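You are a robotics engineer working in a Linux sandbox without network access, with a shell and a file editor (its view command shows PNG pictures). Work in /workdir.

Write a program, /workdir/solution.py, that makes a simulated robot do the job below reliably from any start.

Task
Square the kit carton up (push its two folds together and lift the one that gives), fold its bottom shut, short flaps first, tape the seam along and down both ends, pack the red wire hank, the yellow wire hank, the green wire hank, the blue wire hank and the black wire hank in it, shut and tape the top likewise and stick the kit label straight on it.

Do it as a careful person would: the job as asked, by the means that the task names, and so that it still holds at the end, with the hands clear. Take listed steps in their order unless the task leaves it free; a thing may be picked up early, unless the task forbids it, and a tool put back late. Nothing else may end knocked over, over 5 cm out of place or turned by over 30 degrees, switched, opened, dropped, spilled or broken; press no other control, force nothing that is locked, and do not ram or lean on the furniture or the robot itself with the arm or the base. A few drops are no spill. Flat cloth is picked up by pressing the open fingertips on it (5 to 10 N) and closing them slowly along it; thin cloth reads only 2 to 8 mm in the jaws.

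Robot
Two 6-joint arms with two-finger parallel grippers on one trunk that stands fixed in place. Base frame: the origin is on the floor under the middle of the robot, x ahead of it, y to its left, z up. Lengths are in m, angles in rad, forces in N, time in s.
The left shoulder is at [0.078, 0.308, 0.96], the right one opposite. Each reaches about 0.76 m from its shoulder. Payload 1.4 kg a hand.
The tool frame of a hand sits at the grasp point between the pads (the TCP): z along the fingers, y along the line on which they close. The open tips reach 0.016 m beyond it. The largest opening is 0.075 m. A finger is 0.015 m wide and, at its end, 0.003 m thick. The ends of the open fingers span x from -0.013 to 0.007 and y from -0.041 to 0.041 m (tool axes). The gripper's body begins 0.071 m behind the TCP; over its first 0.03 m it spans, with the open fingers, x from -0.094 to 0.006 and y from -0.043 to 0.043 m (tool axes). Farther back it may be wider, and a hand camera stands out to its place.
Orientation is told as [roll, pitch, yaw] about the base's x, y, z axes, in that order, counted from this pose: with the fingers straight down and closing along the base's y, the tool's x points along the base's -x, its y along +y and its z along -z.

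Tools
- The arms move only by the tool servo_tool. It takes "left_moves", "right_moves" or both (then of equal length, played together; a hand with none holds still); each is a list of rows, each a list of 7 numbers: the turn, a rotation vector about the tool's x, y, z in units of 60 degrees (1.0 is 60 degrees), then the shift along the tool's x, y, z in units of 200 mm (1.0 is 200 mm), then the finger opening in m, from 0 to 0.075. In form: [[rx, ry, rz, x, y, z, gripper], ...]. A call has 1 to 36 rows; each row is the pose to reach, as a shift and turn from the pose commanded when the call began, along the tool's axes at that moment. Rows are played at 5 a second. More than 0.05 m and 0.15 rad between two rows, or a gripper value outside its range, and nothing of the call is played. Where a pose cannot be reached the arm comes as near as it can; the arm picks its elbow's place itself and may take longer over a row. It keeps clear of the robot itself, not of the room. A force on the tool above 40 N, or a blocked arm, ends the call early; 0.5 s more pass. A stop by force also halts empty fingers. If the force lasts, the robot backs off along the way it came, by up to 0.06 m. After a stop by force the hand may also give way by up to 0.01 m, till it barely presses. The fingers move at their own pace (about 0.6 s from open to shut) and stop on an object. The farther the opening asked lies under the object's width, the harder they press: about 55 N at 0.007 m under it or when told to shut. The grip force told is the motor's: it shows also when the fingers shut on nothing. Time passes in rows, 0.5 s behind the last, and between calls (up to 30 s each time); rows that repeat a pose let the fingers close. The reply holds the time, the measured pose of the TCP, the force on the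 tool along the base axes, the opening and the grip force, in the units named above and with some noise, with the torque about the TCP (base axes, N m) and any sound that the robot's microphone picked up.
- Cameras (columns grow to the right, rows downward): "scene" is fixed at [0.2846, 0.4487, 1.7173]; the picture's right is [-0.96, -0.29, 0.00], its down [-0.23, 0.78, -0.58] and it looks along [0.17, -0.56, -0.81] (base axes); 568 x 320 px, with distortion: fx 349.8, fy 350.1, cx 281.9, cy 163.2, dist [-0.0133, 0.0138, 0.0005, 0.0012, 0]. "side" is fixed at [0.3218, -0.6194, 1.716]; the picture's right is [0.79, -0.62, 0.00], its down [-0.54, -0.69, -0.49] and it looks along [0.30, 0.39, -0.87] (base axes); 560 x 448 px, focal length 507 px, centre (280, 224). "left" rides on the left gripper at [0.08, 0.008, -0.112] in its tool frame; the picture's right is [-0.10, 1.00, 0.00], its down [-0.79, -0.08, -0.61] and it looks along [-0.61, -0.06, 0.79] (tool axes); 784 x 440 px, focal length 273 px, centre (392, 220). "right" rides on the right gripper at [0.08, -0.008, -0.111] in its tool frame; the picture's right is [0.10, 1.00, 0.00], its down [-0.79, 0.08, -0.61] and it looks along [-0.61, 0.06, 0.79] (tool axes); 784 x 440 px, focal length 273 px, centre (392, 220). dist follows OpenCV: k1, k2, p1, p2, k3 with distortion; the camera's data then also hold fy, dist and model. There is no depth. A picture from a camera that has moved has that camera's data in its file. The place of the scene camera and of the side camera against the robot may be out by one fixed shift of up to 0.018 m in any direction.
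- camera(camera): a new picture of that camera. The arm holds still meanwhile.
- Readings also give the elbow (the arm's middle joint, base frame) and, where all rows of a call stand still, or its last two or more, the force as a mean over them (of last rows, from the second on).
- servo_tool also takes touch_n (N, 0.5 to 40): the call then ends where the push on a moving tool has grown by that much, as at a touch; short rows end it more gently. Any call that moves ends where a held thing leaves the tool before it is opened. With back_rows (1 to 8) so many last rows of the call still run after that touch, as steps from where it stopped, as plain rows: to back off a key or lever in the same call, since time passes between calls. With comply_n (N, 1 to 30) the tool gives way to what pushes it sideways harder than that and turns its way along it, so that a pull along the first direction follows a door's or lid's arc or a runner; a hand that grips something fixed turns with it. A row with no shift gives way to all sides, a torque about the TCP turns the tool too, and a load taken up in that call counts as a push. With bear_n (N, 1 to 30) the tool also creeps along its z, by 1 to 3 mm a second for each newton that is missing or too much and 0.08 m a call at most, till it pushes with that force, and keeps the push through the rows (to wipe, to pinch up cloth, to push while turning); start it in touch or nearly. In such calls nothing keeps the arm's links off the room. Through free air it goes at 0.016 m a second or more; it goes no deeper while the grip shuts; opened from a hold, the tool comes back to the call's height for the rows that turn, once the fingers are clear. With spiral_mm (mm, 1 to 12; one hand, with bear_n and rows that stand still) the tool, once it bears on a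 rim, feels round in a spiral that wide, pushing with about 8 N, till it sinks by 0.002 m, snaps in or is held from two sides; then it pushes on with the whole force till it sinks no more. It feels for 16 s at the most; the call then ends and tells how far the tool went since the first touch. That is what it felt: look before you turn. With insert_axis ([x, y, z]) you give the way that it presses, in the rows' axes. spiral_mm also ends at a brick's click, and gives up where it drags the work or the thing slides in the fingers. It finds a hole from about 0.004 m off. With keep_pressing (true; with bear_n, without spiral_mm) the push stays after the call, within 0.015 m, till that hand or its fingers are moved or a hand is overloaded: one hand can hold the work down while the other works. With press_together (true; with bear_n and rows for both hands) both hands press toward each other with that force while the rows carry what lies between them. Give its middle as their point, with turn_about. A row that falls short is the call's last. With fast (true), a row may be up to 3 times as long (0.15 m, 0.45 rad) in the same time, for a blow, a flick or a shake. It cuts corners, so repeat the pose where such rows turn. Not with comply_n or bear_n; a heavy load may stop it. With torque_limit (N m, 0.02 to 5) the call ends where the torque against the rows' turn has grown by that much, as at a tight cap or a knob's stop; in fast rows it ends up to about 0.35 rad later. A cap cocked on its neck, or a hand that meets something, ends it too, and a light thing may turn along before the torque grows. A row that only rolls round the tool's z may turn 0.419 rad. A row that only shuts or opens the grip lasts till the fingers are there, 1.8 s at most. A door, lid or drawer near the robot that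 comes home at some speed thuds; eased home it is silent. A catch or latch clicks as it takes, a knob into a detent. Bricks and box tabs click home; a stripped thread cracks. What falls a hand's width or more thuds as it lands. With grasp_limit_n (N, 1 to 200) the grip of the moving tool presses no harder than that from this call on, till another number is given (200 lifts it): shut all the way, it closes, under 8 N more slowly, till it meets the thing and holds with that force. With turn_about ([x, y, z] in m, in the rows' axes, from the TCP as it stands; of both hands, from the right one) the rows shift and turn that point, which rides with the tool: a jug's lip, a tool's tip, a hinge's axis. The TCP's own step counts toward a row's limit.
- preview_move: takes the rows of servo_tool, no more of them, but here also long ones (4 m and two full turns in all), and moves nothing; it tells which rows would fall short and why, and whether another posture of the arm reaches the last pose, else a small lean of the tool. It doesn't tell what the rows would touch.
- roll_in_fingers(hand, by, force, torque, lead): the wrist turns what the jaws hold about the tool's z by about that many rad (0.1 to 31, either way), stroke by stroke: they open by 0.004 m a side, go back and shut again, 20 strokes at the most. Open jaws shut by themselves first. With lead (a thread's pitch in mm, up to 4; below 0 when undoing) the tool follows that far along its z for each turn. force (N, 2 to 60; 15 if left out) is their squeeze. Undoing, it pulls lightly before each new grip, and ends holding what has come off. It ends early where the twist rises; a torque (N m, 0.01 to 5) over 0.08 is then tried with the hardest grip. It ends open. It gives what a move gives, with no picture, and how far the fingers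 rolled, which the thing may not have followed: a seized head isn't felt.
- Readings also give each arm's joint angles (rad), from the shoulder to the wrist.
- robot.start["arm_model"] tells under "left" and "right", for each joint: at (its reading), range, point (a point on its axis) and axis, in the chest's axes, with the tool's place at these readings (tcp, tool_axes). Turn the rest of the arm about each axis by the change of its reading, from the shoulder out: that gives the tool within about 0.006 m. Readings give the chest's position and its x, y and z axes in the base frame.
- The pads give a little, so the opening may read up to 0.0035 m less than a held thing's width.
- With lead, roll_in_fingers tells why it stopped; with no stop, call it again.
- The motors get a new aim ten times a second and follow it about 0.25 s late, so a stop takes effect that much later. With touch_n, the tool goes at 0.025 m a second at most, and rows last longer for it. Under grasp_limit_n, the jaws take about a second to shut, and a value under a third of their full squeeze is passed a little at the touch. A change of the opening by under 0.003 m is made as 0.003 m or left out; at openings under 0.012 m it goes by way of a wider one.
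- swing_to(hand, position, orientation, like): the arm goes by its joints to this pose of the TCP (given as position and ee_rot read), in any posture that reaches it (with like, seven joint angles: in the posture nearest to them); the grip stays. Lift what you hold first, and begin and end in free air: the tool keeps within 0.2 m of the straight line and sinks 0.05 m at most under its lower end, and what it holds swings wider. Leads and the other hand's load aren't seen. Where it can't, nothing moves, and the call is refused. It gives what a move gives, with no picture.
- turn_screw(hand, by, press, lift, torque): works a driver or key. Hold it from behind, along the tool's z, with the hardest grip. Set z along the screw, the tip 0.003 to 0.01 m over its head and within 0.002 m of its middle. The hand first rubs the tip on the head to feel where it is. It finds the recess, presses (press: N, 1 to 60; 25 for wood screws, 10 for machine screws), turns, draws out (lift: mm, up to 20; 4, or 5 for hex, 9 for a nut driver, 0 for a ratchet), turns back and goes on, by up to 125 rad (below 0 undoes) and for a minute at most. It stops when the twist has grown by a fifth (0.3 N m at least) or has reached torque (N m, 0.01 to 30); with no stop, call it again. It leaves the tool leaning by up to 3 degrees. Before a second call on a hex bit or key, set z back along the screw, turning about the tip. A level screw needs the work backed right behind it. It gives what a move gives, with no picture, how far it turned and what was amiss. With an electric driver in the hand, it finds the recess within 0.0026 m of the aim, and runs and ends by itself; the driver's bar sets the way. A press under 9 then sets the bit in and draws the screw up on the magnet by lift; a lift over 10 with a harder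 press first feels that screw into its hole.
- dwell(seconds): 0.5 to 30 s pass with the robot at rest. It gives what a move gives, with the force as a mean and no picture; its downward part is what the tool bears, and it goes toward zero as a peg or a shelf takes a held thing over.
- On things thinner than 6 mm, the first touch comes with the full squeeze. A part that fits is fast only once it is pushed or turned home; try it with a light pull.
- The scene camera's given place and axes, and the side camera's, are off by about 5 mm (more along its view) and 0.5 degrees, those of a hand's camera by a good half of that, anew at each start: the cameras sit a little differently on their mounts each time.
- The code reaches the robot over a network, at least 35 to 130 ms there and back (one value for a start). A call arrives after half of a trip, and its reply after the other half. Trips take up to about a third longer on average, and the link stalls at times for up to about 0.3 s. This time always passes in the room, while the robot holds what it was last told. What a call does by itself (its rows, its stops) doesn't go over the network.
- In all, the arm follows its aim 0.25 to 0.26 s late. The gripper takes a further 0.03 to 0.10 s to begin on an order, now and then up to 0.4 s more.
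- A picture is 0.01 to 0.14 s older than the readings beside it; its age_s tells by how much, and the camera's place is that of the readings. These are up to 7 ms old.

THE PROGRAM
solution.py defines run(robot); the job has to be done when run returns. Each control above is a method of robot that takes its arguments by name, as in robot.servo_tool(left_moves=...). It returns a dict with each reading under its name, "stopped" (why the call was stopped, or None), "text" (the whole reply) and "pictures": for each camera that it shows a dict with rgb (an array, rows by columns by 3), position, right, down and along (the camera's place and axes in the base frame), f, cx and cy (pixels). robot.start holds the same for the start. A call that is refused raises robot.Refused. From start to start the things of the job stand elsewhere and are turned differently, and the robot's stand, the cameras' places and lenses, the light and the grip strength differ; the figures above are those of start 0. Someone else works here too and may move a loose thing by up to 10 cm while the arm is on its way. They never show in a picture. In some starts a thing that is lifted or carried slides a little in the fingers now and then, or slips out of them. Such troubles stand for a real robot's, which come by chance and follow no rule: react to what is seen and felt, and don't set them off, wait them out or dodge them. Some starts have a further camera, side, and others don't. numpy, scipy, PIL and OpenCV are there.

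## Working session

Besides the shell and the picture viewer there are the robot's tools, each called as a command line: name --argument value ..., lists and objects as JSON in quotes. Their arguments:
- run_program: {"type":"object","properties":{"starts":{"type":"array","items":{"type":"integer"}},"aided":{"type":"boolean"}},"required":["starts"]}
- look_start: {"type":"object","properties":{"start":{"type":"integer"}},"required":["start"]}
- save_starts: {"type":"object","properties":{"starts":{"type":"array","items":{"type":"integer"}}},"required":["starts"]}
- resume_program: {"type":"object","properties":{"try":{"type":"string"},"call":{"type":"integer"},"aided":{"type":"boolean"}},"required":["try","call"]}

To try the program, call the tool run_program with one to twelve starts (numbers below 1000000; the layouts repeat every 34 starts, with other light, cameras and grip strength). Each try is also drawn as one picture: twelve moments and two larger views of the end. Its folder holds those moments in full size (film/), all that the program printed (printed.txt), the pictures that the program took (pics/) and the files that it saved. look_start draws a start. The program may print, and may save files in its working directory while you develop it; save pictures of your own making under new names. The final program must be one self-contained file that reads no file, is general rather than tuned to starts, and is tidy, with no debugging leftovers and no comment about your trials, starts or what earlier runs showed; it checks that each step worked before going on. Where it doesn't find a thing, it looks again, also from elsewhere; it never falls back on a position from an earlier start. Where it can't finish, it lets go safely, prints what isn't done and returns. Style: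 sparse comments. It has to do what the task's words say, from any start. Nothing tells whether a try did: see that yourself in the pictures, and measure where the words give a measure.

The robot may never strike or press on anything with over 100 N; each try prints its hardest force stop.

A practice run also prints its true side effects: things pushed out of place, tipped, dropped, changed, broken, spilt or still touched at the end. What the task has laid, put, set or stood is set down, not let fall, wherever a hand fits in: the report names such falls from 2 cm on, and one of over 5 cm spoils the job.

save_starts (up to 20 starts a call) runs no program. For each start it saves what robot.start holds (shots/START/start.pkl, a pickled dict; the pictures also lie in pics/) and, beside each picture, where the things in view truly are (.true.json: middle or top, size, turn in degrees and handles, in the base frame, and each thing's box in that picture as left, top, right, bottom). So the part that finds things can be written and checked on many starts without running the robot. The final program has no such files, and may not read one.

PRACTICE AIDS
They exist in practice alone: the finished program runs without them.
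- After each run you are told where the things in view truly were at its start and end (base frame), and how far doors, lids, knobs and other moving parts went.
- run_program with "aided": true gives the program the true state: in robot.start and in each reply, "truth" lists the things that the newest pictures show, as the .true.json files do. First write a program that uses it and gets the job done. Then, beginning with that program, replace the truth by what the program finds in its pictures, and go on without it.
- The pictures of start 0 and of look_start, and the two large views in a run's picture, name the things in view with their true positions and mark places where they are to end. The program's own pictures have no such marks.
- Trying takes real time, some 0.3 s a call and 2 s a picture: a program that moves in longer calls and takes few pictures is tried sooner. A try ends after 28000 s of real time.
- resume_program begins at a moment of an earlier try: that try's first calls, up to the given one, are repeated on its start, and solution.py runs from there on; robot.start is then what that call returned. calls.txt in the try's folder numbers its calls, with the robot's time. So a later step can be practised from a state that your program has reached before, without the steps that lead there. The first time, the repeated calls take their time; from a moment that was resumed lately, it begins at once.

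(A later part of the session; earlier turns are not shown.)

View /workdir/out/a.png

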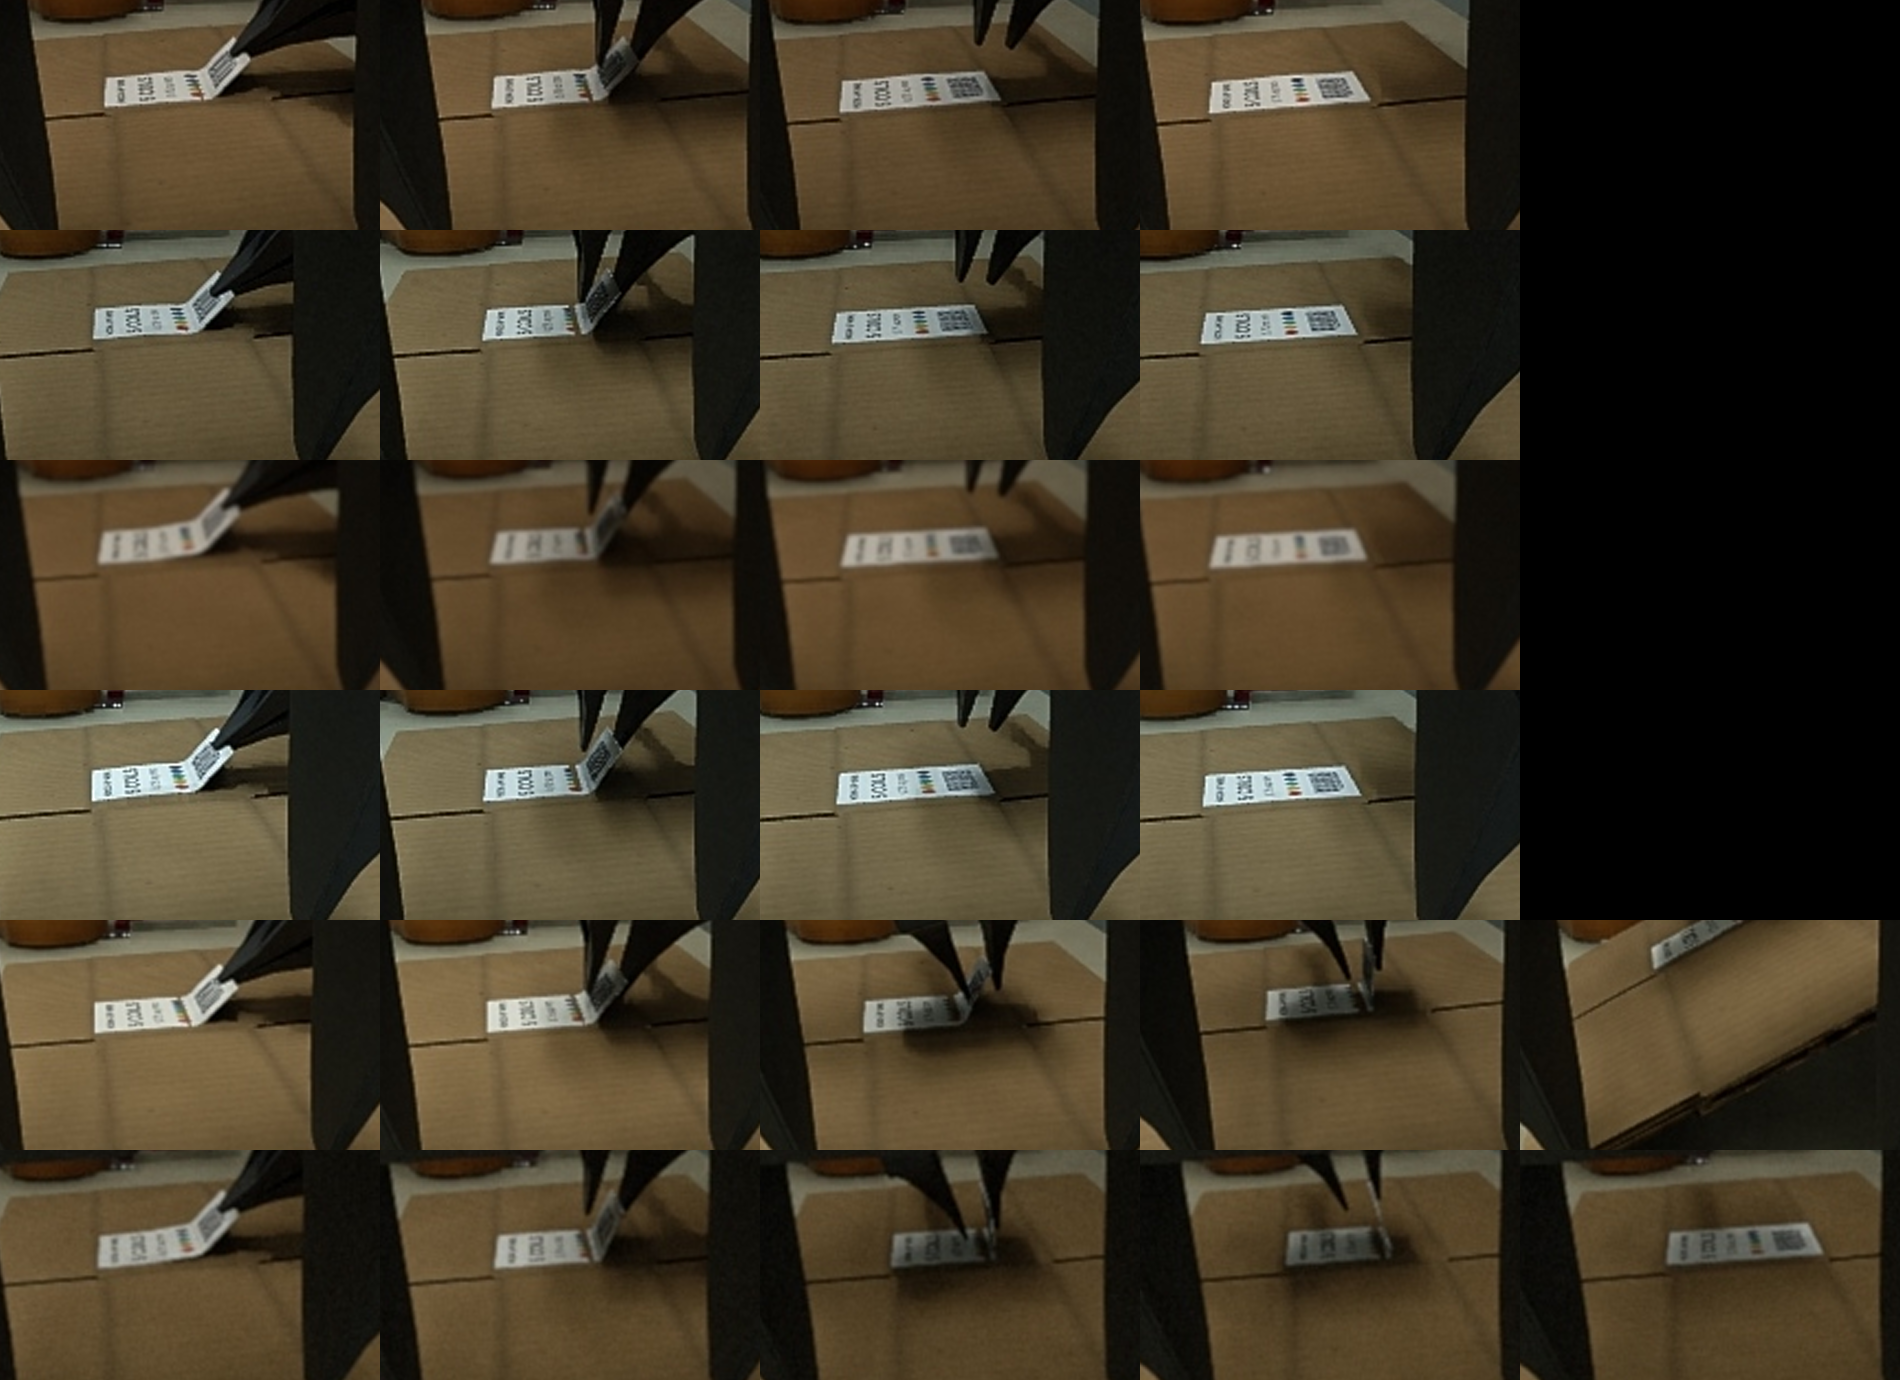

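```bash
cd /workdir; wc -l src/*.py; cat src/job.py | sed -n 1,420p
```

```text
  1085 src/job.py
   163 src/kin.py
   193 src/motion.py
   630 src/see.py
  2071 total
from contextlib import suppress
from itertools import product
from see import *

TIP = vec(-0.003, 0, 0.016)
SAFE, THINNEST = 0.96, 0.012
ROLLER, GRIP = vec(0.105, -0.062, 0.028), vec(-0.095, -0.026, 0.026)
SLOTS = (-0.027, 0.038, 0.035), (-0.027, -0.038, 0.035), (0.03, 0.038, 0.035), (0.03, -0.038, 0.035), (0, 0.02, 0.052)
SURVEY = {'left': [(-0.5, 0.5, 1.1, 1.3, 0.1, -0.7), (0, 0.4, 1.6, 1.3, 0.7, 0.3), (-0.8, -0.2, 2.1, 0.5, -0.3, 0.8),
                   (-0.3, 0.6, 1.2, 1.2, 0.4, 1.5), (-0.8, 0.1, 1.8, 1.2, -0.4, 1.7)],
          'right': [(0.3, 0.6, 1.2, 1.3, -0.1, 0.2), (0.4, 0.1, 1.9, 1.1, 0.2, 1), (-0.4, -0.1, 2, 1.4, -0.8, 1.9),
                    (0.2, 0.5, 1.6, 1.2, -0.9, -0.1), (0.5, 0, 1.9, 0.4, 0.4, -1.1)]}


def tip(p, R, g=None, push=None, finger=0):
    """Waypoint with the fingertips' middle at p, or the tip of the finger on that side of the tool's y."""
    return p - R @ (TIP + finger * (g or 0) / 2 * Y), R, g, push


def tip_of(hand, finger=0):
    return hand.pos + hand.rot @ (TIP + finger * hand.opening / 2 * Y)


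def hand_points(g):
    """Points on the fingers, the gripper's body and the camera, in tool axes."""
    fingers = [(x, side * (g / 2 + 0.003 + 0.028 * k), 0.016 - 0.08 * k) for k in np.linspace(0, 1, 7) for side in (-1, 1)
               for x in np.linspace(0.006, -0.012 - 0.07 * k, 3)]
    body = [(x, y, z) for x in (-0.094, -0.044, 0.006) for y in (-0.043, 0, 0.043) for z in (-0.071, -0.1, -0.19)]
    camera = [(x, y, z) for x, z in ((0.035, -0.115), (0.065, -0.113), (0.097, -0.099), (0.112, -0.118)) for y in (-0.025, 0.025)]
    return np.array(fingers + body + camera)


def room(p, R, g, blocks):
    """How far the hand keeps from these blocks."""
    return clearance(p + hand_points(g) @ R.T, blocks).min()


def facing(toward, lean):
    """The hand leaning that way, its fingers closing across it."""
    return tool_axes(leaning(toward, lean), x=-toward)


def on_handle(lean=40):
    """The hand's axes in those of the tape gun."""
    return tool_axes(leaning(X, lean), y=Y)


def flat_at(middle, angle):
    return Carton('lying', middle, angle, walls=2, give=(0.5, 0.1, 0.1))


def at_wall(hand, middle, ahead, gap=0.0, squeeze=0.0):
    """Waypoint with the fingertips at the box's long wall on the hand's side."""
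    inward = -hand.sign * cross(Z, ahead)
    return tip(middle - (WIDE / 2 + 0.004 + gap) * inward, tool_axes(leaning(inward, 44) + 0.35 * ahead, x=-ahead), 0, squeeze * inward)


def at_folds(flat, g):
    """The left fingertips behind the low fold and the right ones, open by g, behind the raised one."""
    c, u, v = flat.origin, *flat.axes.T[:2]
    stop = tool_axes(leaning(u, 23) + 0.2 * v, y=-u) @ turn(Z, -0.1)
    ram = tool_axes(leaning(-u, 25) + 0.2 * v, y=-u) @ turn(Z, 0.1)
    return (c - 0.186 * u, stop, 0), (c + (0.186 + g / 2) * u + 0.003 * Z, ram, g)


def sheet(half, angle=0.0, count=11):
    """Points all over a level rectangle."""
    steps = np.linspace(-1, 1, count)
    return np.array([(a * half[0], b * half[1], 0) for a in steps for b in steps]) @ turn(Z, -angle)


def short_of(value, wanted):
    return np.maximum(wanted - value, 0)


def range_from(hand, p):
    return np.linalg.norm((p - hand.arm.base)[..., :2], axis=-1)


def seam_at(hand, p, upright):
    """The seam's direction along which that hand can work the gun at p."""
    return turn(Z, -rad(15 if upright else 24)) @ hand.arm.outward(p)


def roller_drift(along):
    """How far the gun's weight carries the roller aside from where the arm reads it."""
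    return 0.03 * (0.05 - along)


class Job:
    def __init__(self, rig):
        self.rig, self.eyes = rig, Eyes(rig)
        self.left, self.right = self.hands = rig.hands
        self.opening_place = self.bench = self.berth = self.spot = None
        self.gun_rest = self.gun_hand = self.to_roller = self.hold = None
        self.gun_fell, self.trim = False, 0

    def home(self, hand):
        return vec(0.3, 0.3 * hand.sign, 1.0), DOWN, None

    def make_way(self, hand, p, height=SAFE):
        """Take the hand well aside of p, where the other one is to work."""
        aside = vec(0.29, hand.sign * max(0.3, hand.sign * p[1] + 0.32), 1.0)
        self.fly({hand: (aside, facing(hand.arm.outward(aside), 0), None)}, height)

    def gaze(self, hand, p, distance=0.27):
        """Waypoint from which the hand's camera has p in plain view."""
        for lean in (35, 25, 15, 5, -5, -15):
            R = facing(hand.arm.outward(p), lean)
            if room(p - distance * R[:, 2], R, 0, TRUNK) > 0.025:
                break
        return p - distance * R[:, 2], R, 0

    def fly(self, goals, height=SAFE):
        """Rise to that height, then go to the goals."""
        self.rig.travel({h: [(at_height(h.p, max(h.p[2], height)), None, None), goal] for h, goal in goals.items()})

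    def over(self, hand, p, R, g, height):
        self.fly({hand: (at_height(p, height), R, g)}, height)

    def overlook(self, p, distance):
        self.fly({h: self.gaze(h, at_height(p, TABLE + 0.08) + 0.07 * h.sign * Y, distance) for h in self.hands})

    def locate(self, *shapes, turns=(0,)):
        """Fit the carton in the first of these shapes. If that fails, seek it from farther off and return False."""
        shapes = shapes or [self.eyes.carton]
        if self.eyes.see_carton(shapes[0], turns):
            return True
        for p, distance in ((shapes[0].origin, 0.3), (self.bench, 0.34)):
            self.overlook(p, distance)
            if self.eyes.find_carton(shapes):
                return False
        raise Failed('the carton is not to be seen as it should be')

    def confirm(self, goals, height=SAFE, tol=0.02):
        """Go to the goals and look: True if the carton is where it was thought to be."""
        before = self.eyes.carton
        self.fly(goals, height)
        at_once = self.locate()
        if before.gap(self.eyes.carton) > tol:
            return False
        if not at_once:
            self.fly(goals, height)
        return True

    def survey(self):
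        rig, eyes = self.rig, self.eyes
        shots = [(name, picture, 0) for name, picture in rig.robot.start['pictures'].items()]
        for aside in (0, 0.15, -0.15):
            for k in range(5):
                rig.travel({h: [(*h.arm.tcp(SURVEY[h.side][k] + aside * np.eye(6)[0]), 0)] for h in self.hands}, hold=2)
                shots += [eyes.shoot(side) for side in SIDES]
            rig.travel({h: [self.home(h)] for h in self.hands})
            if eyes.survey(shots + [eyes.shoot(name) for name in eyes.fixed]):
                return
            shots = []
        raise Failed('carton, tape gun and label are not all to be seen')

    def best_place(self, wish, outline, limits=lambda p: 0):
        """The place p near wish where outline(p) keeps clear of gun, feeder and leaflet, and the limits are least passed."""
        places = GRID[::2, ::2][near(wish, 0.18)[::2, ::2]] + TABLE * Z
        outlines = np.array([outline(p) for p in places])
        lacks = sum(short_of(clearance(outlines, [thing]).min(1), 0.015) for thing in self.eyes.fixtures()) + limits(places)
        return places[np.argmin(np.linalg.norm((places - wish)[:, :2], axis=1) + 8 * lacks)]

    def plan(self):
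        """Choose where to open the carton, to stand it up (bench), to fill it (berth) and to tape it (spot)."""
        front, L, R = max(self.eyes.front, 0.23), self.left, self.right
        hands = np.vstack([p + (hand_points(g) - TIP) @ rot.T for p, rot, g in at_folds(flat_at(0 * X, -np.pi / 2), 0.011)]) - TABLE * Z
        flat = np.vstack([sheet((0.115, 0.17)), hands[hands[:, 2] < 0.1], sheet((0.115, 0.03)) + 0.22 * Y + 0.06 * Z])
        self.opening_place = self.best_place(vec(0.45, -0.23, 0), lambda p: p + flat,
                                             lambda p: short_of(p[:, 0], front + 0.09) + short_of(p[:, 1], -0.28))
        box = np.array([r * az(a * np.pi / 16) for a in range(32) for r in (0.05, 0.125)])
        self.bench = self.best_place(vec(0.4, -0.13, 0), lambda p: p + box, lambda p: short_of(p[:, 0], front + 0.1))
        self.berth = self.best_place(vec(0.41, -0.1, 0), lambda p: p + box,
                                     lambda p: short_of(p[:, 0], front + 0.1) + short_of(0.55, range_from(L, p)) / 4)
        taped = np.vstack([sheet((0.11, 0.08)), sheet((0.04, 0.03)) + 0.135 * X])
        self.spot = self.best_place(vec(0.46, -0.14, 0), lambda p: p + taped @ turn(Z, -heading(seam_at(R, p, True))), lambda p: (
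            short_of(p[:, 0], front + 0.1) + short_of(p[:, 0], 0.45) / 3 + short_of(-0.07, p[:, 1])
            + 0.8 * np.abs(range_from(R, p) - 0.442) + 2 * short_of(clearance(p + 0.135 * X, self.eyes.board), 0)))
        print('plan', self.opening_place, self.bench, self.berth, self.spot)

    def work_area(self):
        flat = self.eyes.carton
        turning = wrap(-np.pi / 2 - flat.state[2])
        swept = [block(flat.origin + k * (self.opening_place - flat.origin), SAFE, az(flat.state[2] + k * turning), (0.175, 0.12))
                 for k in np.linspace(0, 1, 6)]
        return swept + [block(self.opening_place + 0.02 * Y, SAFE, X, (0.125, 0.19))] + [
            block(p, SAFE, radius=0.125) for p in (self.bench, self.berth, self.spot)]

    def hank_grip(self, hand, p, blocks):
        """The hand's pose across a hank at p that keeps clearest of the blocks; None if there is none."""
        options = []
        for lean, angle in product((-24, -12, 0, 12, 24, 36, 44), rad(np.arange(-105, 106, 15))):
            toward = turn(Z, angle) @ hand.arm.outward(p)
            at, R = tip(at_height(p, TABLE + 0.005 + 0.00013 * abs(lean)) + 0.00025 * lean * toward, facing(toward, lean))[:2]
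            if min(hand.arm.ik(at + up * Z, R)[1] for up in (0, 0.08)) > 0.04:
                free = min(room(at, R, OPEN, blocks), room(at, R, 0.035, blocks), 2 * room(at, R, OPEN, TRUNK) - 0.02, 0.025)
                if free > -0.004:
                    options.append((free - 0.003 * abs(angle) - 0.0002 * abs(lean) - 0.003 * (lean < 0), at, R))
        return max(options, key=lambda o: o[0])[1:] if options else None

    def find_hank(self, colour, hand):
        """Look for it from where the hand is; then from elsewhere, which gives False."""
        eyes = self.eyes
        if eyes.see_hank(colour, [hand.side]):
            return True
        for left, right in (((0.45, 0.25), (0.5, -0.1)), ((0.6, 0.1), (0.6, -0.25)), ((0.35, 0.05), (0.4, -0.35))):
            if eyes.see_hank(colour, eyes.fix):
                return False
            self.fly({h: self.gaze(h, at_height(p, TABLE), 0.32) for h, p in zip(self.hands, (left, right))})
        if eyes.see_hank(colour, eyes.fix):
            return False
        raise Failed(f'the {colour} hank is not to be seen')

    def draw_in(self, hand, colour, height):
        """Drag a hank that is too far off or too hemmed in for a grip nearer under a fingertip."""
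        p, blocks, options = at_height(self.eyes.hanks[colour], TABLE + 0.024), self.eyes.blocks(colour), []
        for angle, roll in product(rad([0, -20, 20, -40, 40]), (1, -1)):
            out = turn(Z, angle) @ hand.arm.outward(p)
            pose = tip(p + 0.01 * out, tool_axes(leaning(out, 54), x=roll * hand.sign * cross(Z, out)))[:2]
            lacks = short_of(room(*pose, 0, blocks), 0.01) + short_of(hand.arm.ik(*pose)[1], 0.03)
            options.append((lacks + 0.003 * abs(angle) + 0.002 * (roll < 0), out, pose[1]))
        _, out, R = min(options, key=lambda o: o[0])
        self.over(hand, *tip(p - 0.06 * out, R, 0)[:3], height)
        self.land({hand: (p + 0.01 * out, R, 0)})
        self.rig.move({hand: [tip(p - back * out - 0.006 * Z, R, 0, -2 * Z) for back in (-0.006, 0.08)]}, step=0.01)
        self.rig.go(hand, hand.p + 0.06 * Z)
        self.fly({hand: self.gaze(hand, p - 0.05 * out, 0.22)}, height)
        self.find_hank(colour, hand)

    def take_hank(self, colour, height):
        """Grip it, with the left hand if that reaches it; gives the hand."""
        rig, eyes, (L, R) = self.rig, self.eyes, self.hands
        end = []
        for _ in range(10):
            seen = eyes.hanks[colour]
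            hand, other = (L, R) if range_from(L, seen) < max(0.62, range_from(R, seen)) else (R, L)
            if other.p[2] < height or (other.p - seen)[1] * other.sign < 0.25:
                self.make_way(other, seen, height)
            grip = self.hank_grip(hand, seen, eyes.blocks(colour) + end)
            if not grip:
                self.draw_in(hand, colour, height)
                continue
            p, rot = grip
            self.over(hand, p, rot, OPEN, height)
            rig.go(hand, p + 0.07 * Z)
            rig.settle(hand)
            if not self.find_hank(colour, hand) or norm(eyes.hanks[colour] - seen) > 0.02:
                continue
            print('hank moved', eyes.hanks[colour] - seen)
            p = p + (eyes.hanks[colour] - seen) * LEVEL
            if not end:
                end = eyes.views[hand.side].wire_end(colour, eyes.hanks[colour])
                print('end', end, room(p, rot, OPEN, end))
                if room(p, rot, OPEN, end) < 0.016:
                    continue
            rig.go(hand, p + 0.03 * Z, step=0.02)
            rig.settle(hand)
            rig.go(hand, p, step=0.012)
            rig.go(hand, g=0, hold=3)
            if THINNEST < hand.opening < 0.03 or hand.opening > 0.042:
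                rig.go(hand, p + 0.04 * Z)
                if hand.opening > THINNEST:
                    return hand
                rig.go(hand, p + 0.01 * Z)
            rig.go(hand, g=OPEN, hold=2)
            rig.go(hand, p + 0.07 * Z)
            self.find_hank(colour, hand)
            end = []
        raise Failed(f'the {colour} hank cannot be gripped')

    def parking_place(self, hand, colour, area):
        eyes, L = self.eyes, self.left
        places = GRID[::2, ::2].reshape(-1, 3) + HANK_Z * Z
        x, y = places.T[:2]
        lacks = (short_of(clearance(places, area), 0.04) + short_of(x, max(eyes.front + 0.04, 0.29)) + short_of(eyes.side - 0.04, y)
                 + short_of(0.6, range_from(hand, places)) + short_of(0.6, range_from(L, places)) + short_of(range_from(L, places), 0.25))
        crowding = short_of(clearance(places, eyes.blocks(colour)), 0.065)
        return places[np.argmin(30 * lacks + 10 * crowding + np.linalg.norm(places - eyes.hanks[colour], axis=1) + 2 * short_of(0.45, range_from(L, places)))]

    def park(self, hand, colour, area, height):
        """Set the held hank down outside the area, near the left hand, or else where it was. True if it is parked."""
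        rig, eyes = self.rig, self.eyes
        wanted = self.parking_place(hand, colour, area)
        for place in (wanted, eyes.hanks[colour]):
            grip = self.hank_grip(hand, place, eyes.blocks(colour))
            if not grip:
                continue
            if hand is self.right:
                self.make_way(self.left, place, height)
            p, R = grip
            self.over(hand, p, R, None, height)
            rig.go(hand, p + 0.03 * Z)
            rig.settle(hand)
            rig.go(hand, p + 0.002 * Z, step=0.012)
            if hand.pos[2] < p[2] + 0.02:
                rig.go(hand, g=OPEN, hold=2)
                rig.go(hand, p + 0.07 * Z)
                eyes.hanks[colour] = place
                self.find_hank(colour, hand)
                print('parked', colour, place, eyes.hanks[colour])
                return norm(eyes.hanks[colour] - wanted) < 0.03
        raise Failed(f'the {colour} hank cannot be set down')

    def clear_hanks(self):
        """Lay the hanks that are in the carton's way, or far off, where the left hand has them near."""
        hanks, area = self.eyes.hanks, self.work_area()
        for colour in set(COLOURS) - set(hanks):
            self.find_hank(colour, self.left)
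        for colour in sorted(COLOURS, key=lambda c: -hanks[c][1]):
            for _ in range(4):
                if clearance(hanks[colour], area) > 0.03 and range_from(self.left, hanks[colour]) < 0.62:
                    break
                if self.park(self.take_hank(colour, 0.87), colour, area, 0.87):
                    break

    def flat_in_place(self):
        flat = self.eyes.carton
        return abs(wrap(flat.state[2] + np.pi / 2)) < rad(8) and norm(self.opening_place - flat.origin) < 0.02

    def slide_flat(self):
        """Slide the flat carton, under one or two fingertips, toward where both hands can squeeze it."""
        rig, eyes, L, R = self.rig, self.eyes, self.left, self.right
        start, angle = eyes.carton.origin, eyes.carton.state[2]
        turning = wrap(-np.pi / 2 - angle)
        hands = self.hands if range_from(L, start + 0.085 * Y) < 0.65 else [R]
        share = rad(50) / max(abs(turning), rad(50)) if len(hands) > 1 else 0
        turning *= share
        swept = {k: sheet((0.17, 0.115), angle + k * turning) for k in (0.4, 0.7, 1)}
        end = self.opening_place if share == 1 else self.best_place(
            self.opening_place, lambda p: np.vstack([start + k * (p - start) + points for k, points in swept.items()]))

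        def touch(hand, k, up=0.0):
            p = start + k * (end - start) + (0.008 + up) * Z + 0.09 * (len(hands) - 1) * hand.sign * az(np.pi / 2 + (k - 0.5) * turning)
            return p, facing(turn(Z, -hand.sign * skew[hand]) @ hand.arm.outward(p), 40), 0
        skew = {h: 0 for h in hands}
        for h in hands:
            while skew[h] < 1.2 and min(room(*tip(*touch(h, k))[:3], TRUNK) for k in (0, 0.6, 1.2)) < 0.025:
                skew[h] += 0.2
        if not self.confirm({h: tip(*touch(h, 0, 0.1)) for h in hands}, 0.9):
            return
        self.land({h: touch(h, 0) for h in hands})
        beyond = {h: 0.1 + 0.011 / max(norm(touch(h, 1)[0] - touch(h, 0)[0]), 0.01) for h in hands}
        rig.move({h: [tip(*touch(h, k), -8 * Z) for k in np.linspace(0, 1 + beyond[h], 7)] for h in hands}, step=0.012, hold=2)
        rig.move({h: [(h.p + 0.03 * Z, None, None)] for h in hands}, step=0.015)
        rig.travel({h: [self.gaze(h, end + 0.06 * h.sign * Y)] for h in hands})
        self.locate(flat_at(end, angle + turning), turns=rad([0, -25, 25]))

    def land(self, goals):
        """Lower the fingertips till they bear on what lies at about these points."""
        self.rig.move({h: [tip(p + 0.02 * Z, R, g)] for h, (p, R, g) in goals.items()})
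        depth = {h: 0.002 for h in goals}
        while depth:
            self.rig.move({h: [tip(goals[h][0] - d * Z, *goals[h][1:])] for h, d in depth.items()}, step=0.004)
            depth = {h: d + 0.005 for h, d in depth.items() if h.pos[2] - h.p[2] < 0.006 and d < 0.014}

    def square_up(self):
        gaps = [0.011, 0.014, 0.011, 0.008, 0.016, 0.005]
        for _ in range(25):
            if not self.flat_in_place():
                self.slide_flat()
            elif self.confirm(dict(zip(self.hands, [tip(p + 0.1 * Z, R, g) for p, R, g in at_folds(self.eyes.carton, gaps[0])])), 0.85, 0.007):
                if self.squeeze_open(gaps.pop(0)):
                    return
                self.locate()
                if not gaps:
                    break
        raise Failed('the carton does not open')

    def squeeze_open(self, g):
        """Push the folds together and lift the raised one. The rear finger on the table sets the height of the other."""
        rig, L, R, (u, v) = self.rig, self.left, self.right, self.eyes.carton.axes.T[:2]
        (a, stop, _), (b, ram, _) = at_folds(self.eyes.carton, g)
        steep = turn(v, rad(20)) @ stop
        self.land({L: (a, steep, 0), R: (b, ram, g)})
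        fold, r0 = tip_of(L), R.pos

        def span():
            return (tip_of(R, 1) - tip_of(L)) @ u
        for _ in range(8):
            before = span()
            fold = fold + u * ((tip_of(L) - fold) @ u + np.clip(before - 0.335, 0.006, 0.02))
            rig.move({L: [tip(fold, steep, 0, 4 * u - 3 * Z)], R: [(r0, ram, g, -4 * Z)]}, step=0.008)
            if before - span() < 0.003 and span() < 0.348:
                break
        l0, r0, corner = tip(at_height(tip_of(L), fold[2]), stop)[0], at_height(R.pos, r0[2]), tip_of(R, 1)

        def anchor(force):
            return l0, stop, 0, min(force, 18) * u - 6 * Z

        def lift(angle, force):
            return r0 + WIDE * (np.cos(rad(angle)) * u + np.sin(rad(angle)) * Z - u), ram, g, -force * u
        rig.move({L: [anchor(2), anchor(8)], R: [(r0, ram, g, -4 * Z), (r0, ram, g, -8 * u - 4 * Z)]}, swing=0.06)
        flat = span()
        for force, angle in ((15, 0), (20, 2), (21, 6), (20, 10), (14, 18), (8, 27)):
            rig.move({L: [anchor(force)], R: [lift(angle, force)]})
            print('span', flat, span())
            if span() < flat - 0.016 and angle < 3:
                break
        if angle > 20 and span() < flat - 0.011:
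            rig.move({L: [anchor(2)] * 7, R: [lift(40, 4)] + [lift(a, 1) for a in (55, 70, 85, 70, 55, 42)]})
            self.break_creases(u, corner - WIDE * u, l0 + stop @ TIP, stop)
            return True
        rig.move({L: [anchor(5), anchor(0)], R: [lift(min(angle, 5), 5), lift(0, 0)]}, step=0.015)
        rig.move({L: [(l0 - 0.008 * u + 0.01 * Z, stop, 0), (l0 - 0.015 * u + 0.1 * Z, stop, 0)],
                  R: [(r0 + 0.012 * u + 0.004 * Z, ram, g), (r0 + 0.025 * u + 0.1 * Z, ram, g)]}, step=0.015)
        return False

    def break_creases(self, u, hinge, fold, stop):
        """Lay the tube over the other way, so that it springs back to square."""
        rig, L, R = self.rig, self.left, self.right
        v = cross(Z, u)

        def cap(angle, back=0.044, up=0.0, lean=30, push=None):
            corner = at_height(hinge, TABLE + 2 * BOARD) + WIDE * (np.cos(rad(angle)) * u + np.sin(rad(angle)) * Z)
            return tip(corner - back * u + up * Z, tool_axes(leaning(-u, lean) + 0.2 * v, y=-u), 0.05, push, 1)
        stop = turn(v, -rad(14)) @ stop
        rig.move({L: [tip(fold, stop, 0, -5 * Z)], R: [(R.p + 0.03 * u, None, None), cap(40, -0.01, 0.04), cap(40, 0.006, 0.035)]})
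        rig.settle(R)
```

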